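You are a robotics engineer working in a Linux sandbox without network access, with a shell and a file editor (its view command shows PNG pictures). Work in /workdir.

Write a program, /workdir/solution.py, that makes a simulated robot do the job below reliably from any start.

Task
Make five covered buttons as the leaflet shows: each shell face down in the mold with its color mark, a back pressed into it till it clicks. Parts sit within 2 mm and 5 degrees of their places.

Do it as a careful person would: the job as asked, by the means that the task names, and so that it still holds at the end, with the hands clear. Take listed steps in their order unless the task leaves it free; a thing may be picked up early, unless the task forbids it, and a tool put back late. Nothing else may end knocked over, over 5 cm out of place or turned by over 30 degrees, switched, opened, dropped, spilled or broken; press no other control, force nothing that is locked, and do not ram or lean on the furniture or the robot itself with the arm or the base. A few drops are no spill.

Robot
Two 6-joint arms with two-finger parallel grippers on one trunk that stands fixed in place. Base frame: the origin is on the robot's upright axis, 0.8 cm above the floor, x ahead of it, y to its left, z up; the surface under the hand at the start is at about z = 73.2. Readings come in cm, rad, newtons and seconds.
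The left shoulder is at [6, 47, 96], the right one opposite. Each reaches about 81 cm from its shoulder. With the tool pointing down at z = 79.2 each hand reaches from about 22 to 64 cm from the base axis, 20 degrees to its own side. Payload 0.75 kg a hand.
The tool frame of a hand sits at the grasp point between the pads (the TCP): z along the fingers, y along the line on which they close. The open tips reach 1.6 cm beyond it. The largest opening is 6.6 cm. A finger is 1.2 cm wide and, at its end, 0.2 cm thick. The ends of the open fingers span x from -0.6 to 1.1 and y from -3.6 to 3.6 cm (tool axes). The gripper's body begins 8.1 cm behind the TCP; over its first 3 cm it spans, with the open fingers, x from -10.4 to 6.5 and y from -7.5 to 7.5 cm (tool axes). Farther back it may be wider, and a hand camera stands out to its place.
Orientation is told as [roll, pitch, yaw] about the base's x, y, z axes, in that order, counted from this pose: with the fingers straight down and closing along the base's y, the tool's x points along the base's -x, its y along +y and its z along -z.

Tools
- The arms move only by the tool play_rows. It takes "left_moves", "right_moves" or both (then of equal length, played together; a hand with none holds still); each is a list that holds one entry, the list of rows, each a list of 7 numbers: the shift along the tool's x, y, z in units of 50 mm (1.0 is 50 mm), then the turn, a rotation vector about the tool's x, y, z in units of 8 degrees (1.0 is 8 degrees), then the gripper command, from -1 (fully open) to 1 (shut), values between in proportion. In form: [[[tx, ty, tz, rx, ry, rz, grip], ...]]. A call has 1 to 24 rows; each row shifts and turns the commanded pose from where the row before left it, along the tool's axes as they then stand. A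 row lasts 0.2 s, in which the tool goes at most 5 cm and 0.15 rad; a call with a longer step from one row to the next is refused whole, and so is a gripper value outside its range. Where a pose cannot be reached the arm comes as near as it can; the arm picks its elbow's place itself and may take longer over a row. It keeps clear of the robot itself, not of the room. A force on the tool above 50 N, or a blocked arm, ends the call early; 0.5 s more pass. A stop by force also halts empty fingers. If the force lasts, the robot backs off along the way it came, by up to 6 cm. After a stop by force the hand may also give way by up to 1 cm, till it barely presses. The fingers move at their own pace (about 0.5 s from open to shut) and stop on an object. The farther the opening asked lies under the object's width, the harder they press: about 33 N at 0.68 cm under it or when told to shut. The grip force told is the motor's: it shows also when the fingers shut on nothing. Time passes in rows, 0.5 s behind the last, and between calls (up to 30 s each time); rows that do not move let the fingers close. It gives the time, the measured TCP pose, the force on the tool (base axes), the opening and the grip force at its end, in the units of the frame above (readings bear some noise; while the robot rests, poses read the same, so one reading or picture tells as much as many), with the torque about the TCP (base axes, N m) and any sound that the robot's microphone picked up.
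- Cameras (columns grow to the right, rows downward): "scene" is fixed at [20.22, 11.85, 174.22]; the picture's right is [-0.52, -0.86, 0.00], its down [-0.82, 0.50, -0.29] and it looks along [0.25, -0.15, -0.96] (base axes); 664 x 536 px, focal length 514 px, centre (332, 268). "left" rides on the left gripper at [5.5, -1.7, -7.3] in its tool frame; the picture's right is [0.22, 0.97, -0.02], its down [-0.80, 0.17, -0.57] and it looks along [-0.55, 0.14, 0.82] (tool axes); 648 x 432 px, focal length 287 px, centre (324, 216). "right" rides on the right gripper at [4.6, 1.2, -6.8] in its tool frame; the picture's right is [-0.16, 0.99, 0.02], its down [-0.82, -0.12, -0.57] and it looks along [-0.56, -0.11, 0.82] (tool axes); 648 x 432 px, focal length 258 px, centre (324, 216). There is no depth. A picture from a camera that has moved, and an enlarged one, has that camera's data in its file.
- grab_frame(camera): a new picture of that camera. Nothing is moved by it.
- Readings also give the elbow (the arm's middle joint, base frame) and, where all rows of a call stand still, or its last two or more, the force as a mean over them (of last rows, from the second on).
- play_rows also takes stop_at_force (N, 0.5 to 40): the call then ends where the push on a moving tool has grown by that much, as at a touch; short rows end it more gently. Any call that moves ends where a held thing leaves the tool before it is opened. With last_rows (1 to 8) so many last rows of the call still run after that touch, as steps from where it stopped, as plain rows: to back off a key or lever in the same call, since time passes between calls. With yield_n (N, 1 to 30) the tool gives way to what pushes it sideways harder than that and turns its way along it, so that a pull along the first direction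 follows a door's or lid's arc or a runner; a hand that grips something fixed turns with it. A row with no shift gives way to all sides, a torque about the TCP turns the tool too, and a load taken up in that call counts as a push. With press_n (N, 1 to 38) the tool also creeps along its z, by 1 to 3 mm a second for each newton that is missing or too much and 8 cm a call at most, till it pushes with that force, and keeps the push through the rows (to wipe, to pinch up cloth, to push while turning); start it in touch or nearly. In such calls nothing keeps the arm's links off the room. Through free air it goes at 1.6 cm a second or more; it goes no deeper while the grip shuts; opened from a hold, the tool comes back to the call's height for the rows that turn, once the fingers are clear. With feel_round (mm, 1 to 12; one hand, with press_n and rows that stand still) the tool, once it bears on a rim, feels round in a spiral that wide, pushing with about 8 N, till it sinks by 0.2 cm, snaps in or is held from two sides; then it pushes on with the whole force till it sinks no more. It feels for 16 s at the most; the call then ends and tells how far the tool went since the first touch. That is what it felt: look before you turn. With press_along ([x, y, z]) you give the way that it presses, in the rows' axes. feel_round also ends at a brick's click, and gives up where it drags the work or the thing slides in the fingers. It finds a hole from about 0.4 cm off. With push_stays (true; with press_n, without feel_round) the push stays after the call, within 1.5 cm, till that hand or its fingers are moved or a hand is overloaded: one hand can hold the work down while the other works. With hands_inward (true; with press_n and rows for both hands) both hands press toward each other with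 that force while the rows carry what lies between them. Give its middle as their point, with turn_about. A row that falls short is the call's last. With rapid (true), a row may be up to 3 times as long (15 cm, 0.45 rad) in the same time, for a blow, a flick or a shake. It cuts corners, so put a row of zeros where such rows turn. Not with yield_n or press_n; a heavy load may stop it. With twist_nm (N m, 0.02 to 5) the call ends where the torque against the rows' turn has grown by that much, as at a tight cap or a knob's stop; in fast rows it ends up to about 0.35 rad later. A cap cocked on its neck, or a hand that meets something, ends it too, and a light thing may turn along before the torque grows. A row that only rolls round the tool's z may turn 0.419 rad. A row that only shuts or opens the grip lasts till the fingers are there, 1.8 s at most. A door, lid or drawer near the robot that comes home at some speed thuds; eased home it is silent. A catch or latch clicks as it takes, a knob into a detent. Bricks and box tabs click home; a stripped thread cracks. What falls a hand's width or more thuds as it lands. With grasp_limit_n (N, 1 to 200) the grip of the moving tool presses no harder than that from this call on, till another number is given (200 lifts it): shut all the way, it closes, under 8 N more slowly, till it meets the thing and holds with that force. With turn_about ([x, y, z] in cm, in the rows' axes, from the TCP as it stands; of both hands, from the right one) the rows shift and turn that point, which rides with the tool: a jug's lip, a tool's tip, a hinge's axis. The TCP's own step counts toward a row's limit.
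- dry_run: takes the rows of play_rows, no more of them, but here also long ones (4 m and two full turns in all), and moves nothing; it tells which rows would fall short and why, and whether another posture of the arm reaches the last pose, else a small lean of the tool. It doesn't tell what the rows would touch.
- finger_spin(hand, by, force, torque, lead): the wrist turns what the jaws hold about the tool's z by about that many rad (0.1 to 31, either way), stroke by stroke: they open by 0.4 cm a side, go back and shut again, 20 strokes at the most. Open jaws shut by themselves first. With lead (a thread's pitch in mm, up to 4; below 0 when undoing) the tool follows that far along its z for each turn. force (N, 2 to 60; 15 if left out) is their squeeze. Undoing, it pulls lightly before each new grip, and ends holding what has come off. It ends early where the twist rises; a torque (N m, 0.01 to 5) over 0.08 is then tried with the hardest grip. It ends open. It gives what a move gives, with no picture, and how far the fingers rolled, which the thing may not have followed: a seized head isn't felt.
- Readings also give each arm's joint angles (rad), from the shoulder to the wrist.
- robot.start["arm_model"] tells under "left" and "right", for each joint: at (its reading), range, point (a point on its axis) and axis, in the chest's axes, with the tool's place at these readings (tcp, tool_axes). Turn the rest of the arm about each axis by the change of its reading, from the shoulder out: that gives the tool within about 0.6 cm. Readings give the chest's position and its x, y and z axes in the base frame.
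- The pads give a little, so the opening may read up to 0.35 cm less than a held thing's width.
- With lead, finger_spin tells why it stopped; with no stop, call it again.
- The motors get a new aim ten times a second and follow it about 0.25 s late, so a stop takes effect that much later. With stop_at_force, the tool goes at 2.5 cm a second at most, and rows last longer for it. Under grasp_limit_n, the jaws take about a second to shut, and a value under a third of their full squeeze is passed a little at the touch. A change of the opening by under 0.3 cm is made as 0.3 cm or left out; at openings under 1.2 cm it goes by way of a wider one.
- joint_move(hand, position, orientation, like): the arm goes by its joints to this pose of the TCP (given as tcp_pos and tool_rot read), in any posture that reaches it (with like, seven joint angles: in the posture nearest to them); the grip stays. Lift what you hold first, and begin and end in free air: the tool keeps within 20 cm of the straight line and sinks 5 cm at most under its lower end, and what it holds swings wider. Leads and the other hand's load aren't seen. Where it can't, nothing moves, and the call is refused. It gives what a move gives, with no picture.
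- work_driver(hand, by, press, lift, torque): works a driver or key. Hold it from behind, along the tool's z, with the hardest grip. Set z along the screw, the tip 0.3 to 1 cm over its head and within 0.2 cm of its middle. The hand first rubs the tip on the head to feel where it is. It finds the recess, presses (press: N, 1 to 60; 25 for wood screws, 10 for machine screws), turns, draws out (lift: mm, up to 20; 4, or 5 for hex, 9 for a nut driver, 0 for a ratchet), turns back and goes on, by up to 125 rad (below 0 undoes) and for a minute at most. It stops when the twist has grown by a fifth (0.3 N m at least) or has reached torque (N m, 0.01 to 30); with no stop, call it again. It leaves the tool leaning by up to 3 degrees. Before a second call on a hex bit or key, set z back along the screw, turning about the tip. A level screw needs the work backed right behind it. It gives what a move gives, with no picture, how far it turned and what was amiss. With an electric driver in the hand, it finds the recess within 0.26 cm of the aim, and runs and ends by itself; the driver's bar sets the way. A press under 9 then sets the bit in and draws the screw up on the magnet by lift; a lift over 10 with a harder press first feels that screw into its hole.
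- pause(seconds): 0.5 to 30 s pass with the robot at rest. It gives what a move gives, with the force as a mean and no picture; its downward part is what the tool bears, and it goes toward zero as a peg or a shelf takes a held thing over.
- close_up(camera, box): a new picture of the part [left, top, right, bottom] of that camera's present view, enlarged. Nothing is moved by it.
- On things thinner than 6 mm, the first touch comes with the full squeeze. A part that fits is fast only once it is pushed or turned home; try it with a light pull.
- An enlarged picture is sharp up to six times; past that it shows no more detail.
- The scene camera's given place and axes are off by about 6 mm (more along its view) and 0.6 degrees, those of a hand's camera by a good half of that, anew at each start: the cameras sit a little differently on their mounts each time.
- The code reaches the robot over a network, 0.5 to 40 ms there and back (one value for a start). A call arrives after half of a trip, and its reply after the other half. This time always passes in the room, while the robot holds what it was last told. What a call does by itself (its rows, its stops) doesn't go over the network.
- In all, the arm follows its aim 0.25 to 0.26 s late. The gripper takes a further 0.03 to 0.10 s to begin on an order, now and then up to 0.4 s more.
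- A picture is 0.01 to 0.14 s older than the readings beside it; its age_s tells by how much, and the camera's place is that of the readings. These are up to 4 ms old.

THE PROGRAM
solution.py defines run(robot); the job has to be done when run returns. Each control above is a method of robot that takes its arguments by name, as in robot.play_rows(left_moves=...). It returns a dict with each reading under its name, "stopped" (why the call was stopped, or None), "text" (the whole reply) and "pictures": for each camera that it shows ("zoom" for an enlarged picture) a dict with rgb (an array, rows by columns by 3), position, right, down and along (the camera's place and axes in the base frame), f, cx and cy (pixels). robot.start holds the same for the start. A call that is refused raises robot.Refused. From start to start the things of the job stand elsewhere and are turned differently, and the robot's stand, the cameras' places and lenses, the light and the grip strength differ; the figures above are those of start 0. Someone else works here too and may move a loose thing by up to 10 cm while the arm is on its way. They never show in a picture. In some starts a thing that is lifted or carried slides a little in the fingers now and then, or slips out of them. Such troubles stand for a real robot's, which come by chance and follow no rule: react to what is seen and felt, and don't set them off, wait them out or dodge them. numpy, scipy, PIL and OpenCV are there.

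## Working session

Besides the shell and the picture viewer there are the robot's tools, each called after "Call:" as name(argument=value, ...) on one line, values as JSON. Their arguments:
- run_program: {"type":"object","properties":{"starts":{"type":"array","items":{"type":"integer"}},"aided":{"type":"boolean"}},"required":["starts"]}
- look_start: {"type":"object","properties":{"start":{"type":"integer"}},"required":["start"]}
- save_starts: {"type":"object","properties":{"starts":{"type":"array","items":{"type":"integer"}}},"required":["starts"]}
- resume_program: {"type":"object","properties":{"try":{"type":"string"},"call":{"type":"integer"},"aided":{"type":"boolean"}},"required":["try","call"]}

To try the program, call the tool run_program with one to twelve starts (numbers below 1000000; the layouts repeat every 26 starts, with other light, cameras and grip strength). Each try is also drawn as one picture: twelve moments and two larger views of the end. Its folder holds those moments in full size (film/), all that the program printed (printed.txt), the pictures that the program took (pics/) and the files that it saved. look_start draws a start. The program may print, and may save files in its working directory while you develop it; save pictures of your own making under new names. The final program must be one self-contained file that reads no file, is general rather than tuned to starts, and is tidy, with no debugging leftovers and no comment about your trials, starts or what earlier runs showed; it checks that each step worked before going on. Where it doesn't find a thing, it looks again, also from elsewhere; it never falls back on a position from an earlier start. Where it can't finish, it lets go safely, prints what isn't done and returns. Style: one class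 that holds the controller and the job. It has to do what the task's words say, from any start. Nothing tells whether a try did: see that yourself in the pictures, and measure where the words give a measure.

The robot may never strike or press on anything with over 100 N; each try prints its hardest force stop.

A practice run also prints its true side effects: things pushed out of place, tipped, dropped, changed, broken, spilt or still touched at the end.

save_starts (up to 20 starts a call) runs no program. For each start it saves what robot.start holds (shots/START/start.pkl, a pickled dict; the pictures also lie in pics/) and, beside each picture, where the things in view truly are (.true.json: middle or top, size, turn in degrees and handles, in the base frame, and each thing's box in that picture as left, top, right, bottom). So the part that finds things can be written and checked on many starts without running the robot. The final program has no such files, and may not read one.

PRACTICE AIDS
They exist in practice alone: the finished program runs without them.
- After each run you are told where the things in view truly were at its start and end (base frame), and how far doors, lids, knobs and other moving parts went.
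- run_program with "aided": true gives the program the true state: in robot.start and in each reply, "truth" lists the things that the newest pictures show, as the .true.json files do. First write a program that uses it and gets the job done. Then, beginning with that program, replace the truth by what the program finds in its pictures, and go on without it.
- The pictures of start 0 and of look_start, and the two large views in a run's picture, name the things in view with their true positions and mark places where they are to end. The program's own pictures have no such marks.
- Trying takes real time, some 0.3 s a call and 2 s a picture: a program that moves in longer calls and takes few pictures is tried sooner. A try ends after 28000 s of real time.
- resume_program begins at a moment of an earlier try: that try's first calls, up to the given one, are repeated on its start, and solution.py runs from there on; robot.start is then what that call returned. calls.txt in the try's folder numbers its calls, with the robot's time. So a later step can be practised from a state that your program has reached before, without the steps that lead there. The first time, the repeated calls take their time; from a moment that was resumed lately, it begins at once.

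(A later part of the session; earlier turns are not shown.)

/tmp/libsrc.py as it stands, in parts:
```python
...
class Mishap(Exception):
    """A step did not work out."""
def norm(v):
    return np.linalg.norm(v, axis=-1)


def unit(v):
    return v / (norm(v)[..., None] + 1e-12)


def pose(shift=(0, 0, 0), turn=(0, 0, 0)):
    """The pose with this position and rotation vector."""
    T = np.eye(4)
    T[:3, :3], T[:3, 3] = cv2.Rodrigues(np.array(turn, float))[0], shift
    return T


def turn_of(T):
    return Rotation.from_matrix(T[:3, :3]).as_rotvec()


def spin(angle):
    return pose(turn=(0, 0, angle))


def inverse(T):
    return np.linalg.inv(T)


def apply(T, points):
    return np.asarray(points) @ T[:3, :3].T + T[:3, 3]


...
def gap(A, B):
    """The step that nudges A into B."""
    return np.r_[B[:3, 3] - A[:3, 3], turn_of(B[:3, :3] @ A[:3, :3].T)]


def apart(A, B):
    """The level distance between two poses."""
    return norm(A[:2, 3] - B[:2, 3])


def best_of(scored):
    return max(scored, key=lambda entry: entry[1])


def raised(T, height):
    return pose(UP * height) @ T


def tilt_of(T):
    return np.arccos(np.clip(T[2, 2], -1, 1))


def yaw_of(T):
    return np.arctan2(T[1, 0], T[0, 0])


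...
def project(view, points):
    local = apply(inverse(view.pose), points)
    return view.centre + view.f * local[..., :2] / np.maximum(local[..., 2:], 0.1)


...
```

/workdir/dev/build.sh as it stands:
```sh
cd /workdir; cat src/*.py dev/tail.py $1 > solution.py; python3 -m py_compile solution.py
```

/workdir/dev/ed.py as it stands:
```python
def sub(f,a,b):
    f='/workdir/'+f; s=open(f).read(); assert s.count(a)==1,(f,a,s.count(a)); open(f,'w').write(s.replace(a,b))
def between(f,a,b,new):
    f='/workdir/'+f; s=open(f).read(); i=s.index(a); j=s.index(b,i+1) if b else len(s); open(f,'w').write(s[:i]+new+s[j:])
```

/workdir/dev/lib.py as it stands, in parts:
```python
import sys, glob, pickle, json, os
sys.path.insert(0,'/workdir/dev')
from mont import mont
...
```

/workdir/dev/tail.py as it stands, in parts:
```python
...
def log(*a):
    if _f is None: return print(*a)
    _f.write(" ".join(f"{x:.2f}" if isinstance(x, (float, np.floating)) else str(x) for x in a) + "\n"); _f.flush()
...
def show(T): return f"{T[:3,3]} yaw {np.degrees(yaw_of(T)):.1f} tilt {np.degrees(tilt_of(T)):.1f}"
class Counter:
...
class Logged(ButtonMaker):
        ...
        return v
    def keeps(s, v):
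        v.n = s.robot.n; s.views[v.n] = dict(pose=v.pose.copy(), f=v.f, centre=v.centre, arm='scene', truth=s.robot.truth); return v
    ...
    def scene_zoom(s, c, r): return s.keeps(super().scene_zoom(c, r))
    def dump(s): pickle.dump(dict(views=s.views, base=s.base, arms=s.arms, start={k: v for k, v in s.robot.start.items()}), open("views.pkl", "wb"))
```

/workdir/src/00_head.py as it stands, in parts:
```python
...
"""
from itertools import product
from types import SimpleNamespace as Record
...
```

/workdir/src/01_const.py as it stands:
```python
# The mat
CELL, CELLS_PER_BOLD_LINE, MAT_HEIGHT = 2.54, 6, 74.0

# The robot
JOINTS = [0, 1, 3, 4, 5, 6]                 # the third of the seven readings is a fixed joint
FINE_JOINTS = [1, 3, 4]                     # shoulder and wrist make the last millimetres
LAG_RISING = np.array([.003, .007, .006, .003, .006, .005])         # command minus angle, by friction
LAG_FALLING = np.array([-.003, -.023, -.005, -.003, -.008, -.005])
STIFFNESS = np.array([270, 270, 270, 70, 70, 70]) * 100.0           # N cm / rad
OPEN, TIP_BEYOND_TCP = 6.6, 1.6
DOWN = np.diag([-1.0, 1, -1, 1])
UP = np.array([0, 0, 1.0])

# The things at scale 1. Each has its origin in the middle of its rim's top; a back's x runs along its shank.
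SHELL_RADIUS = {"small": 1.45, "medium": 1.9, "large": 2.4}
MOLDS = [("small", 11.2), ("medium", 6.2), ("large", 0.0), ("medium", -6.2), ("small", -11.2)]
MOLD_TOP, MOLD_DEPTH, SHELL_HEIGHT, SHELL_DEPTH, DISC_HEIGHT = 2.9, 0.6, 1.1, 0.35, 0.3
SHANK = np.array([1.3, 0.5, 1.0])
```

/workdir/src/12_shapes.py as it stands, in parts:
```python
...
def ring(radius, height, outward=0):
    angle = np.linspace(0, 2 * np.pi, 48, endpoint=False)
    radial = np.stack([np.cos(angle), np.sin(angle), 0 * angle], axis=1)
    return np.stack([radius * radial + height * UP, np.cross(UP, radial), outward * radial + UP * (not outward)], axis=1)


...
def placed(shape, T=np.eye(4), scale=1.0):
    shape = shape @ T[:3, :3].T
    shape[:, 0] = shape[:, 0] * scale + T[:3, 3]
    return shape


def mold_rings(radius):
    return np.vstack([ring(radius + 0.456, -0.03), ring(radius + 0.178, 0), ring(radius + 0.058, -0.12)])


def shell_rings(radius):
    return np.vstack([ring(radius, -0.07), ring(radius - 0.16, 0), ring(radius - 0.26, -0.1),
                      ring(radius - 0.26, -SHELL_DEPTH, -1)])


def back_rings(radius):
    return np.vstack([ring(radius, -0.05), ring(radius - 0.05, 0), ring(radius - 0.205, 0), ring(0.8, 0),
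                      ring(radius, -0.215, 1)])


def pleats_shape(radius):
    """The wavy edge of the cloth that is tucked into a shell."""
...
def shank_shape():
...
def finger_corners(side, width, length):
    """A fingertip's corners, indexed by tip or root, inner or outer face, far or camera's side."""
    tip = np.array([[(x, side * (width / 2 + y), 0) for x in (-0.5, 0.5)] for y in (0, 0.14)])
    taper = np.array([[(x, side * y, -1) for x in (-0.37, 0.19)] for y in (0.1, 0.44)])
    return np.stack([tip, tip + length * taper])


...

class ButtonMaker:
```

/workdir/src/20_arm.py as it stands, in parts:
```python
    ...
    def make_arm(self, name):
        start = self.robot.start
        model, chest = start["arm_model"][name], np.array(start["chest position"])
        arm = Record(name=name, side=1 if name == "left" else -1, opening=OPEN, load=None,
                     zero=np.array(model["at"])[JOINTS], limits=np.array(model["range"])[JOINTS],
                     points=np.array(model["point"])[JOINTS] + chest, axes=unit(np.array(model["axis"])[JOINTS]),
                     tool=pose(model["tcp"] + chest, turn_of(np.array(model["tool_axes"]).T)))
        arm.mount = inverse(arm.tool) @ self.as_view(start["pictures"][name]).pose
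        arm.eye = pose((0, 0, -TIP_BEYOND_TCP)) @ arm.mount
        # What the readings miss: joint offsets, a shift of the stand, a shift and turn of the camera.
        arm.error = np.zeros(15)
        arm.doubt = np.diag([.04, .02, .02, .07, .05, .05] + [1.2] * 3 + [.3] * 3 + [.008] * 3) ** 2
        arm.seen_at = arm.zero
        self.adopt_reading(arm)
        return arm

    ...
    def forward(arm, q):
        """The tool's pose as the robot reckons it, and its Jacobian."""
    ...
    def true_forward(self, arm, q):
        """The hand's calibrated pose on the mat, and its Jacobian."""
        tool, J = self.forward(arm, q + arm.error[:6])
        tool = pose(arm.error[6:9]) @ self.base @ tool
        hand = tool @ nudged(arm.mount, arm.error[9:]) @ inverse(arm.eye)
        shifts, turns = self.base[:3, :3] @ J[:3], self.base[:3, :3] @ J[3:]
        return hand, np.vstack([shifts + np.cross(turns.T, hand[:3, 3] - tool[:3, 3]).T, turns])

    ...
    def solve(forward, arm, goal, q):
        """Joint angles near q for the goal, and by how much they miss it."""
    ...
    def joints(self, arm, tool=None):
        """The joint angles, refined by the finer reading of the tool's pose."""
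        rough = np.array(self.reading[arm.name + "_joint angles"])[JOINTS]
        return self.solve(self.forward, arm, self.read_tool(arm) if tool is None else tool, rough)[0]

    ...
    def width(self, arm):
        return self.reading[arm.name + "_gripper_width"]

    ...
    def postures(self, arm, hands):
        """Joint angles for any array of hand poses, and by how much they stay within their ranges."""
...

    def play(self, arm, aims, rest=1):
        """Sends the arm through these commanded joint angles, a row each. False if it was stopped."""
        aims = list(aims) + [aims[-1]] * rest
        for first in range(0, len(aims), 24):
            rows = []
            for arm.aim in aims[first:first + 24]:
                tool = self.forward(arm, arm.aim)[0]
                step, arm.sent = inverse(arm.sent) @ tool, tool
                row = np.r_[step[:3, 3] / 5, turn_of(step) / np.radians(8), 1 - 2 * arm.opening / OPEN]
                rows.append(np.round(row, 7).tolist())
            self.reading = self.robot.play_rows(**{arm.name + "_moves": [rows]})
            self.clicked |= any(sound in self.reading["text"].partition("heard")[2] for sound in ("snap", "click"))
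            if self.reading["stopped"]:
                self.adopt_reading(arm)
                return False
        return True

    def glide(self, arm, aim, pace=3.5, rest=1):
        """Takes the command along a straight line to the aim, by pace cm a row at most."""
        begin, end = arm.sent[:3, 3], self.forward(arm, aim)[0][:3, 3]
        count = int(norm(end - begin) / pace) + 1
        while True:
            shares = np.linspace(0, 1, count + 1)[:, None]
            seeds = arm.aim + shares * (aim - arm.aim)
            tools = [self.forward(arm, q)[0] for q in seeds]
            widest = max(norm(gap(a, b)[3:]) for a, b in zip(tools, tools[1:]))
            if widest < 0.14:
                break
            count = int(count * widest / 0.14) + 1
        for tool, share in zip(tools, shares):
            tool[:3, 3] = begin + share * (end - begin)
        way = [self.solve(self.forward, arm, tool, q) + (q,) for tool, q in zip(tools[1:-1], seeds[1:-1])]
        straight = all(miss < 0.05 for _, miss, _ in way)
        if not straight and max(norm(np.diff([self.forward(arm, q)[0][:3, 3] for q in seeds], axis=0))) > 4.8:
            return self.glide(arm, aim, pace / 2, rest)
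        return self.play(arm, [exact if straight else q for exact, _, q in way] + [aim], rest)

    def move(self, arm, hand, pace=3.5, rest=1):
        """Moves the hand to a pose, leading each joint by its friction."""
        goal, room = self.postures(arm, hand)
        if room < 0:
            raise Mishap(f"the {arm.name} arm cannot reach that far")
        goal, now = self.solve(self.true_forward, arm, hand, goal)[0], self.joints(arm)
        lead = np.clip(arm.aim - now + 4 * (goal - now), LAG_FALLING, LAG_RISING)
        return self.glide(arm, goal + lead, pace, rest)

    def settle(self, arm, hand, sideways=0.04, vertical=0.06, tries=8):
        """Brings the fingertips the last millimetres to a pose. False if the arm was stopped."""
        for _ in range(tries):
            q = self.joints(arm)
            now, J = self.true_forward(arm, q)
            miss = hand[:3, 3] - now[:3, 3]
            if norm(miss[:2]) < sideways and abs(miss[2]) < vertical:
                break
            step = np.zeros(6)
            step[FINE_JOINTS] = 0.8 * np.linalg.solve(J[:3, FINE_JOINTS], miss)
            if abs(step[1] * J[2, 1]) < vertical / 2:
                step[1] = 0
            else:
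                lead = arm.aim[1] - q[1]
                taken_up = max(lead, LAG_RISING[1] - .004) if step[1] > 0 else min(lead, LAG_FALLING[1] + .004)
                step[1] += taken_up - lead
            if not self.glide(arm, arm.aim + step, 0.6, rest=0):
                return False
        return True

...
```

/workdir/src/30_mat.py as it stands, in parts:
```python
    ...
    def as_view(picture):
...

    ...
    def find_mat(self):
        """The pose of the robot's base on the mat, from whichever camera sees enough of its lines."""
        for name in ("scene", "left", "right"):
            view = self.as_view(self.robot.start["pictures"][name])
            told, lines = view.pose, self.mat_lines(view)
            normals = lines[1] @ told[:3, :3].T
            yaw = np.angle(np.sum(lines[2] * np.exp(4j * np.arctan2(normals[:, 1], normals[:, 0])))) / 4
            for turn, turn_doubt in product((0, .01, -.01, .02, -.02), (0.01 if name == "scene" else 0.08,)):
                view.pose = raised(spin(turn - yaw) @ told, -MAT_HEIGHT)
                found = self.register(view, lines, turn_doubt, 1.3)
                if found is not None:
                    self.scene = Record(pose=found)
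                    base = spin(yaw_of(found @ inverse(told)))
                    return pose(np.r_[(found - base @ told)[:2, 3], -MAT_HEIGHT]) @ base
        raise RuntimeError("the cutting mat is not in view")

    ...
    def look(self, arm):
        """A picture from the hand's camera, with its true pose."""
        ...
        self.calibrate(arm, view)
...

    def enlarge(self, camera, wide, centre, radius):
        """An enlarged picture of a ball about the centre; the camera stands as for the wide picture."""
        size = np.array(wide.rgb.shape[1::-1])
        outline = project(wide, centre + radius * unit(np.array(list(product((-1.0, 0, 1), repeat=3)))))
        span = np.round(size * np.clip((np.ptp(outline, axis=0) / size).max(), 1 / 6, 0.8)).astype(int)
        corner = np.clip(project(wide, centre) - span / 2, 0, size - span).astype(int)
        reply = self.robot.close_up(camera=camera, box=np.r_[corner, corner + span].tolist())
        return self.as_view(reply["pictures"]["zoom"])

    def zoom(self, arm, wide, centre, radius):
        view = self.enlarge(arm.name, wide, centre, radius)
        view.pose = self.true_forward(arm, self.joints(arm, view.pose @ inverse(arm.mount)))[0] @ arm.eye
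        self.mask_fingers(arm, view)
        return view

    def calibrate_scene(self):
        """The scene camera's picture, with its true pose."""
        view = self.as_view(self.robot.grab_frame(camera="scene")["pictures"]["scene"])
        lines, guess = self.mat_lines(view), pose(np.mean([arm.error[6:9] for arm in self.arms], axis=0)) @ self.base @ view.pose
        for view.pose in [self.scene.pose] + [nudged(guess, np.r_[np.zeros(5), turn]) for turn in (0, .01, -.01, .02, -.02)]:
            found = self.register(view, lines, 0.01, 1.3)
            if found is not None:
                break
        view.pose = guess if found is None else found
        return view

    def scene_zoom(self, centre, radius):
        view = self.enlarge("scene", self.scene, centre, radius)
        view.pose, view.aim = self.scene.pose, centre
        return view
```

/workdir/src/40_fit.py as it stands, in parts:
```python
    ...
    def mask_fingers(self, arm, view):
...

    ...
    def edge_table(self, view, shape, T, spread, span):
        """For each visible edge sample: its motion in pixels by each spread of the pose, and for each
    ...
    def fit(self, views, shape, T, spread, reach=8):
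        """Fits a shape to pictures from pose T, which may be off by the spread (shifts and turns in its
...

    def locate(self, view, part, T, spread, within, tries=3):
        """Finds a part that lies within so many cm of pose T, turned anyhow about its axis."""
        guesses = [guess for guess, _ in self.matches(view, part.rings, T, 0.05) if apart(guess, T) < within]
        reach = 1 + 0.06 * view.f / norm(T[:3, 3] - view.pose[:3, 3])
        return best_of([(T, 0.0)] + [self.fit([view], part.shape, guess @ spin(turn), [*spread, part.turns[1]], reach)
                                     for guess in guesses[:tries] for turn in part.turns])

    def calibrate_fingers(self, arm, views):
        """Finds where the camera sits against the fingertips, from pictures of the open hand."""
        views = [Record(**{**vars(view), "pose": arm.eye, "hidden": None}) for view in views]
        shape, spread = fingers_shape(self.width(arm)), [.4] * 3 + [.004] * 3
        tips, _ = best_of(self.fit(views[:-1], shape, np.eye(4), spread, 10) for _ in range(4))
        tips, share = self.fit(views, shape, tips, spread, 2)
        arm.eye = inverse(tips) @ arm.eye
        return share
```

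View /workdir/v/a.png

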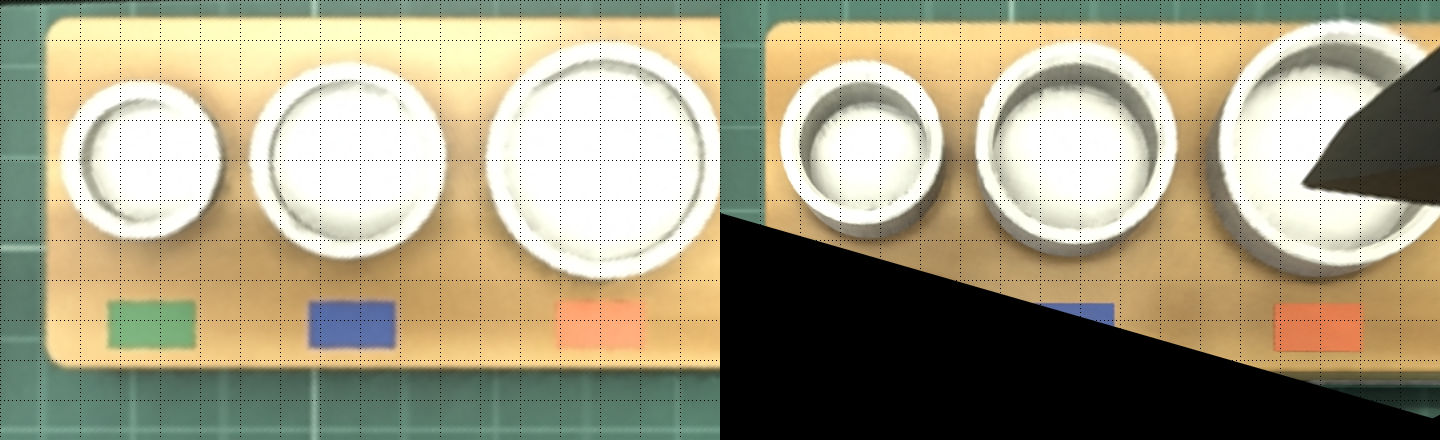

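```bash
cd /workdir && python3 - <<'E'
import sys; sys.path.insert(0,'dev')
from ed import *
between('src/01_const.py','MOLD_TOP,',None,'''MOLD_TOP, MOLD_DEPTH, MOLD_WALL, SHELL_HEIGHT, SHELL_DEPTH, DISC_HEIGHT = 2.9, 0.7, 0.456, 1.1, 0.35, 0.3
SHANK = np.array([1.3, 0.5, 1.0])
MARK = np.array([-4.15, 0, -0.7])           # a colour mark, from its mold
BLOCK_MIDDLE, BLOCK_HALF = np.array([-0.9, 0, -0.7]), np.array([4.5, 14.05])

# Working
CLEAR_HEIGHT = 6.6                          # the fingertips cross the table this high
PARK = (26, 35)
STATIONS = [(47, 22, 18, 0, 0), (34, 20, 18, 0, -8), (59, 30, 16, -15, 12),         # x, y, z, yaw, pitch
            (48, 40, 18, -80, -15), (36, 2, 15, -60, 15), (53, 12, 15, -70, 20), (63, 42, 15, 0, 15),
            (30, 40, 18, 0, -15)]
SURE = 0.5                                  # the share of its edges by which a part is known
''')
sub('src/12_shapes.py','radius + 0.456','radius + MOLD_WALL')
between('src/30_mat.py','    def enlarge',None,'''    def zoom(self, arm, wide, centre, radius):
        """An enlarged picture of a ball about the centre; the arm still stands as for the wide picture."""
        size = np.array(wide.rgb.shape[1::-1])
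        outline = project(wide, centre + radius * unit(np.array(list(product((-1.0, 0, 1), repeat=3)))))
        span = np.round(size * np.clip((np.ptp(outline, axis=0) / size).max(), 1 / 6, 0.8)).astype(int)
        corner = np.clip(project(wide, centre) - span / 2, 0, size - span).astype(int)
        reply = self.robot.close_up(camera=arm.name, box=np.r_[corner, corner + span].tolist())
        view = self.as_view(reply["pictures"]["zoom"])
        view.pose = self.true_forward(arm, self.joints(arm, view.pose @ inverse(arm.mount)))[0] @ arm.eye
        self.mask_fingers(arm, view)
        return view

    @staticmethod
    def top_view(view, size=700, grain=0.1):
        """The picture as a camera in the same place would take it that looks straight down."""
        top = Record(pose=pose(view.pose[:3, 3]) @ DOWN, f=view.pose[2, 3] / grain, centre=0, fields={})
        top.centre = size / 2 - project(top, apply(view.pose, 15 * UP) * (1, 1, 0))
        lens, old_lens = (np.array([[v.f, 0, v.centre[0]], [0, v.f, v.centre[1]], [0, 0, 1]]) for v in (top, view))
        warp = lens @ top.pose[:3, :3].T @ view.pose[:3, :3] @ inverse(old_lens)
        top.rgb = cv2.warpPerspective(view.rgb, warp, (size, size), flags=cv2.INTER_CUBIC, borderMode=cv2.BORDER_REPLICATE)
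        return top
''')
sub('src/30_mat.py','''                    self.scene = Record(pose=found)
''','')
between('src/20_arm.py','    def move(','    def settle','''    def level_way(self, arm, begin, end, pace=3.5):
        """Joint angles, a row each, for a straight way on which the hand turns about the vertical; or None."""
        turn = yaw_of(end @ inverse(begin))
        lean = gap(spin(turn) @ begin, end)[3:]
        shift = end[:3, 3] - begin[:3, 3]
        for turn in (turn, turn - np.copysign(2 * np.pi, turn)):
            count = int(max(norm(shift) / pace, (abs(turn) + norm(lean)) / 0.11)) + 1
            hands = [pose(begin[:3, 3] + share * shift) @ spin((share - 1) * turn) @ pose(turn=(share - 1) * lean)
                     @ pose(turn=turn_of(end)) for share in np.linspace(0, 1, count + 1)]
            q, room = self.postures(arm, np.array(hands))
            if room[1:].min() > -0.03 and np.abs(np.diff(q, axis=0)).max() < 0.5:
                return q[1:]
        return None

    def move(self, arm, hand, pace=3.5, rest=1):
        """Moves the hand to a pose, leading each joint by its friction."""
        goal, room = self.postures(arm, hand)
        if room < -0.12:
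            raise Mishap(f"the {arm.name} arm cannot reach that far")
        goal, now = self.solve(self.true_forward, arm, hand, goal)[0], self.joints(arm)
        aim = goal + np.clip(arm.aim - now + 4 * (goal - now), LAG_FALLING, LAG_RISING)
        way = self.level_way(arm, self.true_forward(arm, now)[0], hand, pace)
        if way is None or len(way) < 3:
            arrived = self.glide(arm, aim, pace, rest)
        else:
            arrived = self.play(arm, way + np.linspace(arm.aim - now, aim - way[-1], len(way) + 1)[1:], rest)
        if not arrived:
            raise Mishap(f"the {arm.name} arm was stopped: {self.reading['stopped']}")

''')
between('src/20_arm.py','        aims = list(aims) + [aims','            rows = []','''        way = [arm.aim]
        for aim in list(aims) + [aims[-1]] * rest:
            step = gap(self.forward(arm, way[-1])[0], self.forward(arm, aim)[0])
            way.extend(np.linspace(way[-1], aim, int(max(norm(step[:3]) / 4.7, norm(step[3:]) / 0.141)) + 2)[1:])
        for first in range(1, len(way), 24):
''')
sub('src/20_arm.py','in aims[first:first + 24]','in way[first:first + 24]')
between('src/20_arm.py','        if not straight and max','        return self.play(arm, [exact','')
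between('src/40_fit.py','    def locate','    def calibrate_fingers','''    def evidence(self, view, part, T):
        """How well both the rings and the finer detail of a part show at pose T, from 0 to 1."""
        shares = []
        for shape in (part.body, part.detail):
            _, place, strength = self.edge_table(view, shape, T, np.ones(6), 5)
            shares.append(np.sum(strength[:, 5] / (1 + (place[:, 5] / 1.5) ** 4)) / max(len(place), 0.3 * len(shape)))
        return np.sqrt(np.prod(shares))

    def recognise(self, view, part, T, within, doubt=0.3, leans=(np.eye(4),)):
        """Finds a part within so many cm of pose T, leaning by one of the leans from it and turned anyhow."""
        guesses = [match for lean in leans
                   for match in [m for m in self.matches(view, part.rings, T @ lean, 0.05) if apart(m[0], T) < within][:3]]
        reach, fits = 1 + 0.06 * view.f / norm(T[:3, 3] - view.pose[:3, 3]), [(T, 0.0)]
        spread = [doubt] * 3 + [0.12, 0.12, part.turns[1]]
        for guess, _ in sorted(guesses, key=lambda match: -match[1])[:6]:
            found, _ = best_of(self.fit([view], part.shape, guess @ spin(turn), spread, reach) for turn in part.turns)
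            fits.append((found, self.evidence(view, part, found)))
            if fits[-1][1] > SURE + 0.2:
                break
        return best_of(fits)

''')
sub('src/12_shapes.py','''class ButtonMaker:''','''LEANS = [np.eye(4)] + [pose(turn=(tilt * np.cos(way), tilt * np.sin(way), 0))
                       for tilt, count in ((0.3, 6), (0.55, 12), (0.75, 14), (0.93, 16))
                       for way in np.arange(count) * 2 * np.pi / count]


class ButtonMaker:''')
between('dev/tail.py','    def keeps(','    def dump','')
E
cat > src/15_init.py <<'E'
    def __init__(self, robot):
        self.robot, self.reading, self.clicked = robot, robot.start, False
        self.random, self.scale = np.random.default_rng(0), 1.0
        self.base, self.arms, self.block, self.home, self.pulls = None, [], None, None, 0
        self.molds = [Record(size=size, along=along, mark=None, shell=None, back=None) for size, along in MOLDS]
        self.loose, self.bad_spots = [], []
E
cat > src/45_search.py <<'E'

    # ------------------------------------------------------------------ finding the things

    def make_part(self, kind, size):
        r = SHELL_RADIUS[size]
        if kind == "shell":
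            body, detail = shell_rings(r), pleats_shape(r)
            rings = np.vstack([body, ring(0.62 * r, -SHELL_DEPTH)])
            turns, foot, top = np.arange(3) * 2 * np.pi / 39, SHELL_HEIGHT, 0
        else:
            r -= 0.3
            rings, body, detail = back_rings(r), back_rings(r), shank_shape()
            turns, foot, top = np.arange(10) * np.pi / 10, DISC_HEIGHT, SHANK[2]
        rings, body, detail = (placed(shape, scale=self.scale) for shape in (rings, body, detail))
        return Record(kind=kind, size=size, pose=None, colour=None, turns=turns, rings=rings, body=body, detail=detail,
                      shape=np.vstack([body, detail]), radius=r * self.scale, foot=foot * self.scale, top=top * self.scale)

    def mold_pose(self, mold):
        return self.block @ pose((0, mold.along * self.scale, 0))

    def seat(self, mold, kind):
        """Where a shell or a back ends up."""
        height = SHELL_HEIGHT - MOLD_DEPTH - (kind == "back") * (SHELL_DEPTH - DISC_HEIGHT)
        return raised(self.mold_pose(mold), height * self.scale)

    def mold_shape(self, mold):
        radius = SHELL_RADIUS[mold.size]
        return placed(ring(radius + MOLD_WALL, -0.03) if mold.shell else mold_rings(radius), scale=self.scale)

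    def fit_block(self, views, T, doubt):
        shape = np.vstack([placed(self.mold_shape(mold), pose((0, mold.along * self.scale, 0))) for mold in self.molds])
        T = pose((*T[:2, 3], MOLD_TOP * self.scale)) @ spin(yaw_of(T))
        reach = doubt * views[-1].f / (views[-1].pose[2, 3] + 3)
        return self.fit(views, shape, T, [doubt, doubt, 0.05, 1e-4, 1e-4, doubt / 10], reach)

    def spot_block(self, view, scales):
        """The row of rings in a picture that is most like the molds: its pose and scale, or None."""
        top, rings = self.top_view(view), []
        for (size, radius), scale in product(SHELL_RADIUS.items(), scales):
            below = pose((*view.pose[:2, 3], MOLD_TOP * scale))
            matches = self.matches(top, ring((radius + MOLD_WALL) * scale, 0), below, 0.1)
            rings += [(size, T[:3, 3], score) for T, score in matches[:6] if score > 0.4]
        rows, own = [(None, 1.3)], [[(at, score) for size, at, score in rings if size == m.size] for m in self.molds]
        for (a, mine), (b, others) in combinations(zip(self.molds, own), 2):
            for (first, _), (second, _) in product(mine, others):
                left = (first - second) / (a.along - b.along)
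                if min(scales) - 0.04 < norm(left) < max(scales) + 0.04 and left @ self.base[:3, 1] > 0:
                    middle = first - a.along * left
                    score = sum(max([score - norm(at - middle - mold.along * left) ** 2 for at, score in seen] + [0])
                                for mold, seen in zip(self.molds, own))
                    rows.append(((pose(middle) @ spin(np.arctan2(-left[0], left[1])), norm(left)), score))
        return best_of(rows)[0]

    def track_block(self, arm, mold=None):
        """Renews the block's pose from the hand's camera, finest about a mold. Gives the picture, or None."""
        view = self.look(arm)
        T, share = self.fit_block([view], self.block, 0.25)
        if share < SURE:
            row = self.spot_block(view, [self.scale])
            T, share = best_of([(T, share), self.fit_block([view], row[0] if row else T, 0.4)])
        if mold and share > 0.5 * SURE:
            close = self.zoom(arm, view, apply(T, (0, mold.along * self.scale, 0)), 4.5)
            T, share = self.fit_block([view, close], T, 0.08)[0], max(share, self.fit_block([close], T, 0.08)[1])
        if share < 0.7 * SURE:
            return None
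        self.block = T
        return view

    def face_block(self, arm, share=0.5):
        """Takes the camera to a place over the block, nearer to the arm's own end by the share."""
        centre = apply(self.block, (-1.5, arm.side * share * MOLDS[0][1], 0))
        sight = pose((2 - arm.eye[0, 3], 0, -13))
        hands = np.array([pose(centre) @ spin(yaw_of(self.block) + yaw) @ pose(turn=(0, -pitch, 0)) @ DOWN @ sight
                          for yaw, pitch in product(np.linspace(-1.2, 1.2, 13), np.linspace(-0.2, 0.8, 11))])
        cost = self.strain(arm, hands) + 8 * hands[:, 2, 2] - 4 * np.abs(hands[:, :3, 1] @ self.block[:3, 1])
        self.travel(arm, hands[cost.argmin()])

    def stations(self, arms, near=None):
        """Takes the cameras from one viewpoint over the table to the next, the nearest to a pose first."""
        places = [(arm, self.station(arm, *where)) for group in (STATIONS[:3], STATIONS[3:]) for arm in arms for where in group]
        if near is not None:
            places.sort(key=lambda place: apart(place[1], near))
        for arm, hand in places:
            if self.postures(arm, hand)[1] > 0:
                self.travel(arm, hand)
                yield arm

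    def find_block(self):
        """Looks for the block, and measures it and its colour marks."""
        for arm in self.stations(self.arms, self.base @ pose((48, 12, 0))):
            row = self.spot_block(self.look(arm), [0.93, 1.0, 1.07])
            if row is None:
                continue
            self.block, self.scale = row
            ends = []
            for arm, end in zip(self.arms[::-1], self.molds[::-4]):
                self.face_block(arm)
                view = self.look(arm)
                row = self.spot_block(view, [self.scale])
                self.block = row[0] if row else self.block
                close = self.zoom(arm, view, apply(self.block, (-1.5, end.along / 2, 0)), 7)
                (a, one), (b, other) = (self.fit([close], self.mold_shape(mold), self.mold_pose(mold), [.2, .2] + [1e-4] * 4, 5)
                                        for mold in (end, self.molds[2]))
                if min(one, other) > 0.7 * SURE:
                    ends.append(apart(a, b) / abs(end.along))
                    self.scale = np.mean(ends)
                    self.block = self.fit_block([view, close], self.block, 0.15)[0]
                    for mold in self.molds:
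                        if mold.along * arm.side >= 0:
                            patch = ring(0.3, 0)[:, 0] + MARK * self.scale
                            mold.mark = self.colour(view, apply(self.mold_pose(mold), patch))
            if len(ends) == 2:
                self.home = self.block
                return
        raise Mishap("the mold block is not to be found")

    def refind_block(self):
        for arm in self.stations([arm for arm in self.arms if not arm.load], self.block):
            if self.track_block(arm):
                return
        raise Mishap("the mold block is not to be found")

    @staticmethod
    def colour(view, points):
        """The hue at these points, as a unit vector."""
        samples = cv2.remap(view.rgb, project(view, points)[None].astype(np.float32), None, cv2.INTER_LINEAR,
                            borderMode=cv2.BORDER_REPLICATE)
        light = np.median(np.log(samples[0] + 10.0), axis=0)
        return unit(light - light.mean())

    def suits(self, part, mold, kind):
        if part.kind != kind or part.size != mold.size:
            return False
        return kind == "back" or mold is max((m for m in self.molds if m.size == mold.size), key=lambda m: m.mark @ part.colour)

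    def missing(self):
        """The kinds and sizes of the parts that are still needed and whose place is not known."""
        needed = Counter((kind, mold.size) for mold in self.molds for kind in ("shell", "back") if not getattr(mold, kind))
        return list(needed - Counter((part.kind, part.size) for part in self.loose))

    def scan(self, arm):
        """Adds the missing parts that the hand's camera shows to the loose ones."""
        view, guesses, tried = self.look(arm), [], []
        top = self.top_view(view)
        for kind, size in self.missing():
            part = self.make_part(kind, size)
            below = pose((*view.pose[:2, 3], 2.3 if kind == "shell" else 1))
            for lean in LEANS:
                if lean[1, 2] < 1e-6 and not 0 < tilt_of(lean) < 0.4:
                    guesses += [(score - 0.15 * tilt_of(lean), T, kind, size)
                                for T, score in self.matches(top, part.rings, below @ lean, 0.1)]
        guesses.sort(key=lambda guess: -guess[0])
        for score, T, kind, size in guesses:
            if score < 0.35 or len(tried) > 9:
                break
            known = [(part.pose, 0.7 * part.radius) for part in self.loose] + [(place, 1.5) for place in tried]
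            known += [(self.mold_pose(mold), 1.5) for mold in self.molds if getattr(mold, kind) or not self.disturbed]
            if (kind, size) in self.missing() and all(norm(project(top, T[:3, 3]) - project(top, place[:3, 3])) > 10 * radius
                                                      for place, radius in known):
                tried.append(T)
                self.identify(self.zoom(arm, view, T[:3, 3], 3.2), T)

    def identify(self, view, T):
        """Adds the missing part that shows about pose T, if there is one, to the loose ones."""
        eye, trials = view.pose[:3, 3], []
        for (kind, size), height in product(self.missing(), (0.9, 2.8)):
            part, level = self.make_part(kind, size), pose(eye + (T[:3, 3] - eye) * (height - eye[2]) / (T[2, 3] - eye[2]))
            score = max([score for lean in LEANS for place, score in self.matches(view, part.rings, level @ lean, 0.07)
                         if apart(place, level) < 1.2] + [0])
            trials.append((score, part, level))
        for score, part, level in sorted(trials, key=lambda trial: -trial[0])[:3]:
            part.pose, share = self.recognise(view, part, level, 1.2, 1.0, LEANS) if score > 0.3 else (None, 0)
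            if share > SURE and all(norm(other.pose[:3, 3] - part.pose[:3, 3]) > 1.5 or other.kind != part.kind for other in self.loose):
                part.colour = self.colour(view, apply(part.pose, ring(part.radius - 0.2, -0.05)[:, 0]))
                self.loose.append(part)
                return

    def sight(self, arm, part, T, within=1.0, doubt=0.3, wide=None):
        """The pose of a part that is expected about pose T, turned like T as far as it looks the same; or None."""
        view = self.zoom(arm, wide or self.look(arm), T[:3, 3], part.radius + 0.4 + within / 2)
        found, share = self.recognise(view, part, T, within, doubt)
        if share < SURE + 0.1:
            found, share = best_of([(found, share), self.recognise(view, part, T, within, doubt, LEANS)])
        if share < 0.8 * SURE:
            return None
        turn = yaw_of(inverse(found) @ T)
        return found @ spin(turn if part.kind == "shell" else np.pi * round(turn / np.pi))
E
cat > src/50_plan.py <<'E'

    # ------------------------------------------------------------------ planning

    def grasps(self, part):
        """Ways to hold a part: the hand's pose in the part's frame before and after the fingers have shut
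        on it, the width held, and a cost. A back turns to suit fingers that come askew."""
        found = []
        for pitch, shallow in product(np.radians(np.arange(-35, 51, 5)), (0, 1)):
            lean, dip = pose(turn=(0, -pitch, 0)) @ DOWN, 0.5 * abs(np.sin(pitch))
            cost = ((pitch - 0.1) / 0.5) ** 2 + 3 * shallow
            if part.kind == "shell":
                held = pose((-0.3 * np.sin(pitch), 0, dip - 0.5 * self.scale + 0.2 * shallow)) @ lean
                found += [(turn @ held, turn @ held, 2 * part.radius, cost) for turn in SPINS]
                continue
            for k, skew, roll in product(range(4), (-0.5, -0.25, 0, 0.25, 0.5), (-0.25, 0, 0.25)):
                tips = pose(UP * (0.25 + 0.8 * dip + 0.25 * shallow)) @ spin(k * np.pi / 2)
                found.append((tips @ spin(skew) @ pose(turn=(roll, 0, 0)) @ lean, tips @ lean,
                              SHANK[1 - k % 2] * self.scale, cost + (1 + 8 * abs(skew) + 24 * abs(roll)) * (1 + k % 2)))
        return [np.array(column) for column in zip(*found)]

    def strain(self, arm, hands, margin=0.04):
        """How awkward each hand pose is for the arm; infinite where it is out of reach."""
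        q, room = self.postures(arm, hands)
        above = self.postures(arm, raised(hands, 5))[1]
        cost = (np.maximum(0.3 - room, 0) / 0.15) ** 2 + (q[..., 3] / 1.5) ** 2 + (q[..., 5] / 3) ** 2
        return np.where((room > margin) & (above > 0), cost, np.inf)

    def obstacles(self, but=None):
        """Upright boxes with round corners, as pose of the top's middle, half sides and corner radius."""
        found = [(self.block @ pose(BLOCK_MIDDLE * self.scale), BLOCK_HALF * self.scale, 0)]
        parts = [(part, part.pose) for part in self.loose if part is not but]
        for mold in self.molds:
            found.append((self.mold_pose(mold), 0, (SHELL_RADIUS[mold.size] + MOLD_WALL) * self.scale))
            parts += [(part, self.seat(mold, part.kind)) for part in (mold.shell, mold.back) if part]
        for part, T in parts:
            found += [(raised(pose(T[:3, 3]), part.radius * np.sin(tilt_of(T))), 0, part.radius),
                      (pose(apply(T, UP * part.top)), 0, 0.7)]
        return found

    def crowding(self, arm, hands, widths, but):
        """A cost for each hand pose that comes near the things or the table; infinite where it touches them."""
        fingers = np.array([finger_corners(side, 0, length)[1, 1] for side in (-1, 1) for length in (0, 1, 2, 3.5)]).reshape(-1, 3)
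        body = [(x, side * y, -9.7) for x, y in ((6.5, 3), (2, 7.5), (-2, 7.5), (-10.4, 3.5)) for side in (-1, 1)]
        points = np.vstack([fingers, body, arm.eye[:3, 3] + (1.5, 0, 0.5)])
        spread = np.outer(np.sign(points[:, 1]) * (points[:, 2] > -5), (0, 0.5, 0))
        margin = np.where(points[:, 2] > -5, 0, 1.3)
        points = (points + spread * (widths + 0.8)[:, None, None]) @ hands[:, :3, :3].transpose(0, 2, 1) + hands[:, None, :3, 3]
        clear = points[..., 2]
        for T, half, radius in self.obstacles(but):
            local = apply(inverse(T), points)
            clear = np.minimum(clear, np.maximum(norm(np.maximum(np.abs(local[..., :2]) - half, 0)) - radius - 0.1, local[..., 2]))
        clear = (clear - margin).min(axis=1)
        return np.where(clear > 0, (np.maximum(0.4 - clear, 0) / 0.25) ** 2, np.inf)

    def costs(self, arm, hands, widths, but=None, margin=0.04):
        cost = self.strain(arm, hands, margin)
        fair = np.isfinite(cost)
        cost[fair] += self.crowding(arm, hands[fair], np.broadcast_to(widths, cost.shape)[fair], but)
        return cost

    def plan(self, part, T, goal):
        """The best arm and grasp to take a part from pose T to one of a goal's poses."""
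        best = Record(cost=np.inf)
        before, after, widths, cost = self.grasps(part)
        for arm in self.arms:
            take = cost + self.costs(arm, T @ before, widths, part)
            few = np.argsort(take)[:400]
            total = take[few] + goal.costs[:, None] + self.costs(arm, goal.poses[:, None] @ after[few], widths[few], part, goal.margin)
            choice = few[total.min(axis=0).argmin()]
            if total.min() < best.cost:
                best = Record(cost=total.min(), arm=arm, before=before[choice], after=after[choice], width=widths[choice])
        return best

    def seat_goal(self, mold, kind):
        """A part's poses just over its seat. A shank is to run along the block, as on the leaflet."""
        poses = raised(self.seat(mold, kind), 0.2) @ SPINS
        askew = np.abs(SPINS[:, 0, 0]) * (kind == "back")
        return Record(poses=poses, costs=ASKEW * (askew > 0.01) + 5 * askew, margin=0.04 if kind == "shell" else 0.08)

    def rest_goal(self, part, mold, spot):
        """A part's poses at a spot on the mat, with the cost of going on from there to its seat."""
        poses, onward = raised(spot, part.foot) @ SPINS[::2], self.seat_goal(mold, part.kind)
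        costs = [self.plan(part, T, onward).cost for T in poses[:1 if part.kind == "shell" else len(poses) // 2]]
        return Record(poses=poses, costs=np.resize(np.minimum(costs, 3 * ASKEW), len(poses)), margin=0.04)

    def spots(self, part):
        """Free spots on the mat between the boards, those first that both arms reach best."""
        found = []
        for x, y in sorted(product(range(29, 58, 2), range(-12, 13, 3)), key=lambda at: np.hypot(at[0], 50 + abs(at[1]))):
            spot = pose(apply(self.base, (x, y, MAT_HEIGHT)))
            ahead, aside, _ = apply(inverse(self.home), spot[:3, 3])
            clear = min(norm(np.maximum(np.abs(apply(inverse(T), spot[:3, 3])[:2]) - half, 0)) - radius
                        for T, half, radius in self.obstacles(part))
            if clear > part.radius + 3 and (ahead < -13 or abs(aside) < 10) and all(apart(spot, T) > 5 for T in found + self.bad_spots):
                found.append(spot)
        return found[:4]

    def route(self, part, mold):
        """A plan for a part's next move: to its seat, or to a spot from which the other hand or grasp gets there."""
        best = self.plan(part, part.pose, self.seat_goal(mold, part.kind))
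        best.rest = None
        for spot in self.spots(part):
            if best.cost > (ASKEW if best.rest else 2 * DETOUR):
                rest = self.rest_goal(part, mold, spot)
                plan = self.plan(part, part.pose, rest)
                plan.cost, plan.rest = plan.cost + DETOUR, rest
                best = min(best, plan, key=lambda way: way.cost)
        if best.cost == np.inf:
            raise Mishap(f"a {part.size} {part.kind} lies out of reach")
        return best

    def release_pose(self, arm, goal):
        """The best hand pose that brings the held part to a goal, or None."""
        load = arm.load
        upright = pose(load.held[:3, 3]) @ spin(yaw_of(load.held @ inverse(load.planned))) @ pose(turn=turn_of(load.planned))
        hands = goal.poses[:, None] @ np.array([load.held, upright])
        cost = self.costs(arm, hands, load.width, load.part, goal.margin - 0.03) + goal.costs[:, None]
        cost[:, 1] += (norm(gap(upright, load.held)[3:]) / 0.03) ** 2
        return hands.reshape(-1, 4, 4)[cost.argmin()] if cost.min() < np.inf else None
E
cat > src/60_job.py <<'E'

    # ------------------------------------------------------------------ handling

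    def station(self, arm, x, y, z, yaw=0, pitch=0):
        """A hand pose on the arm's own side of the table."""
        return (self.base @ pose((x, arm.side * y, MAT_HEIGHT + z)) @ spin(arm.side * np.radians(yaw))
                @ pose(turn=(0, -np.radians(pitch), 0)) @ DOWN)

    def park(self, arm):
        if not arm.parked:
            self.cross(arm, self.station(arm, *PARK, 14, -45) if not arm.load else self.station(arm, *PARK, CLEAR_HEIGHT + 1, -45))
            arm.parked = True

    def cross(self, arm, hand):
        """Takes the hand up clear of the things, across, and down to a pose."""
        now = self.hand(arm)
        if apart(now, hand) > 1.5 or norm(gap(now, hand)[3:]) > 0.3:
            for height in (CLEAR_HEIGHT, CLEAR_HEIGHT + 3):
                begin, end = (raised(T, max(0, height - T[2, 3])) for T in (now, hand))
                if self.level_way(arm, begin, end) is not None:
                    break
            if begin[2, 3] > now[2, 3] + 0.4:
                self.move(arm, begin, rest=0)
            if end[2, 3] > hand[2, 3]:
                self.move(arm, end, rest=0)
        self.move(arm, hand)

    def travel(self, arm, hand):
        """Gets the other arm out of the way and takes the hand to a pose."""
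        for other in self.arms:
            if other is not arm:
                self.park(other)
        arm.parked = False
        self.cross(arm, hand)

    def calibrate_hands(self):
        for arm in self.arms:
            self.look(arm)
        for arm in self.arms[::-1]:
            views = []
            for where in [(32, 20, 24, 0, -10), (40, 25, 15, 30, 10), (38, 30, 20, -70, -20), (28, 12, 14, -45, 0), (26, 20, 10, 0, 0)]:
                self.travel(arm, self.station(arm, *where))
                views.append(self.look(arm))
                if len(views) > 3 and self.calibrate_fingers(arm, views + [self.zoom(arm, views[-1], self.hand(arm)[:3, 3], 4)]) > SURE:
                    break
            else:
                raise Mishap(f"the {arm.name} camera does not show its fingers")

    def forget(self, part):
        self.loose, self.disturbed = [other for other in self.loose if other is not part], True
        self.last_seen = part.pose

    def watch(self, arm, part, within=1.5):
        """Renews the pose of a part that lies under the hand."""
        found = self.sight(arm, part, part.pose, within, 0.5)
        if found is None:
            self.forget(part)
            raise Mishap(f"a {part.size} {part.kind} is not where it was")
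        part.pose = found if tilt_of(found) > 0.06 else pose(found[:3, 3]) @ spin(yaw_of(found))

    def take(self, part, mold):
        """Picks up a part that is meant for a mold. Gives the plan by which it is held."""
        plan = self.route(part, mold)
        for _ in range(4):
            arm, expected = plan.arm, part.pose
            arm.opening = OPEN
            self.travel(arm, raised(part.pose @ plan.before, 3))
            self.watch(arm, part)
            change, hand = gap(expected, part.pose), part.pose @ plan.before
            if norm(change[:3]) < 1 and norm(change[3:]) < 0.25 and self.strain(arm, hand, 0.02) < np.inf:
                break
            plan = self.route(part, mold)
        else:
            raise Mishap(f"a {part.size} {part.kind} does not show clearly")
        arm.opening = min(plan.width + 1.0, OPEN)
        self.move(arm, raised(hand, 1.2))
        self.look(arm)
        self.settle(arm, raised(hand, 1.0), 0.12, 0.25)
        self.settle(arm, hand, 0.1, 0.07, 6)
        self.grip(arm, 0, 3)
        if abs(self.width(arm) - plan.width + 0.1) > (0.3 if part.kind == "shell" else 1.1) or self.width(arm) < 0.2:
            self.let_go(arm, plan.width)
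            raise Mishap(f"the fingers missed a {part.size} {part.kind}")
        arm.load = Record(part=part, planned=plan.after, held=plan.after, width=self.width(arm) + 0.1)
        return plan

    def check_load(self, arm):
        load = arm.load
        load.part.pose = self.hand(arm) @ inverse(load.held)
        if self.width(arm) < 0.2:
            arm.load = None
            self.forget(load.part)
            raise Mishap(f"a {load.part.size} {load.part.kind} slipped out of the fingers")

    def measure_load(self, arm, wide=None):
        """Renews how the part sits in the fingers."""
        self.check_load(arm)
        found = self.sight(arm, arm.load.part, arm.load.part.pose, wide=wide)
        if found is not None:
            arm.load.held = inverse(found) @ self.hand(arm)

    def let_go(self, arm, width):
        self.grip(arm, width + 1.0)
        arm.load = None
        self.move(arm, raised(self.hand(arm), 1.5), rest=0)
        arm.opening = OPEN
        self.move(arm, raised(self.hand(arm), 1.5))

    def set_down(self, arm, goal):
        """Puts the held part on the mat."""
        part = arm.load.part
        self.travel(arm, raised(self.required(self.release_pose(arm, goal)), 2.5))
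        self.measure_load(arm)
        hand = self.required(self.release_pose(arm, goal))
        self.travel(arm, raised(hand, 0.6))
        self.settle(arm, raised(hand, 0.08), 0.5, 0.08, 4)
        self.check_load(arm)
        self.let_go(arm, arm.load.width)
        self.watch(arm, part)
        if tilt_of(part.pose) > 0.15:
            self.bad_spots.append(part.pose)

    @staticmethod
    def required(hand):
        if hand is None:
            raise Mishap("the part cannot be put there as it is held")
        return hand

    def bring_over(self, arm, mold):
        """Carries the held part to just over its seat. Gives the hand pose at which it is seated."""
        kind = arm.load.part.kind
        for _ in range(4):
            hand = self.required(self.release_pose(arm, self.seat_goal(mold, kind)))
            self.travel(arm, raised(hand, 3))
            self.check_load(arm)
            view = self.track_block(arm, mold)
            if view is None:
                self.refind_block()
                continue
            self.measure_load(arm, view)
            hand, expected = self.required(self.release_pose(arm, self.seat_goal(mold, kind))), hand
            if apart(hand, expected) < 1.5 and norm(gap(hand, expected)[3:]) < 0.3:
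                self.move(arm, raised(hand, 0.9))
                self.look(arm)
                return raised(hand, -0.2)
        raise Mishap("the mold does not show clearly")

    def seat_shell(self, arm, mold):
        hand = self.bring_over(arm, mold)
        self.settle(arm, raised(hand, 0.8), 0.08, 0.2)
        self.settle(arm, raised(hand, 0.17), 0.2, 0.08, 4)

    def press_back(self, arm, mold):
        """Presses the held back into the mold's shell until it clicks."""
        hand = self.bring_over(arm, mold)
        self.clicked = False
        for _ in range(4):
            self.settle(arm, raised(hand, 0.6), 0.06, 0.15, 10)
            self.settle(arm, raised(hand, 0.25), 0.1, 0.08, 2)
            self.check_load(arm)
            eased = arm.aim
            push = -self.true_forward(arm, self.joints(arm))[1][2] / STIFFNESS
            self.play(arm, [eased + 3 * push, eased + 5 * push])
            miss = gap(hand, self.hand(arm))
            if self.clicked or norm(miss[:2]) < 0.12 or miss[2] < 0.22:
                for force in range(8, 66, 4):
                    heard = self.clicked
                    if not self.play(arm, [eased + force * push]) or heard or self.reading[arm.name + "_contact_force"][2] > 39:
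                        break
            self.glide(arm, eased, 1.0)
            if self.clicked:
                return
        raise Mishap("the back does not click")

    def install(self, arm, mold):
        """Puts the held part in its seat, lets go, and checks that it sits there."""
        part = arm.load.part
        if part.kind == "shell":
            self.seat_shell(arm, mold)
        else:
            self.press_back(arm, mold)
            mold.back = part
            self.loose = [other for other in self.loose if other is not part]
        part.pose = self.seat(mold, part.kind)
        self.let_go(arm, arm.load.width)
        self.track_block(arm)
        self.watch(arm, part)
        if part.kind == "shell" and self.is_seated(part, mold):
            mold.shell = part
            self.loose = [other for other in self.loose if other is not part]

    def is_seated(self, part, mold):
        miss = gap(self.seat(mold, part.kind), part.pose)
        return norm(miss[:2]) < 0.25 and abs(miss[2]) < 0.25 and tilt_of(part.pose) < 0.07

    # ------------------------------------------------------------------ the job

    def fetchable(self, mold, kind):
        """The loose part for a mold, looked for if its place is not known."""
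        def suitable():
            return [part for part in self.loose if self.suits(part, mold, kind)]

        if not suitable():
            for arm in self.stations(self.arms[::1 if kind == "shell" else -1], self.last_seen):
                self.scan(arm)
                if suitable():
                    break
            else:
                raise Mishap(f"a {mold.size} {kind} is not to be found")
            self.last_seen = None
        return min(suitable(), key=lambda part: apart(part.pose, self.block))

    def complete(self, mold, kind):
        """Brings the shell or the back into a mold, by as many moves as it takes."""
        part = None
        for _ in range(12):
            try:
                for arm in self.arms:
                    if arm.load:
                        self.check_load(arm)
                        self.measure_load(arm)
                        goals = (self.rest_goal(arm.load.part, mold, spot) for spot in self.spots(arm.load.part))
                        self.set_down(arm, self.required(next((g for g in goals if self.release_pose(arm, g) is not None), None)))
                if not any(other is part for other in self.loose):
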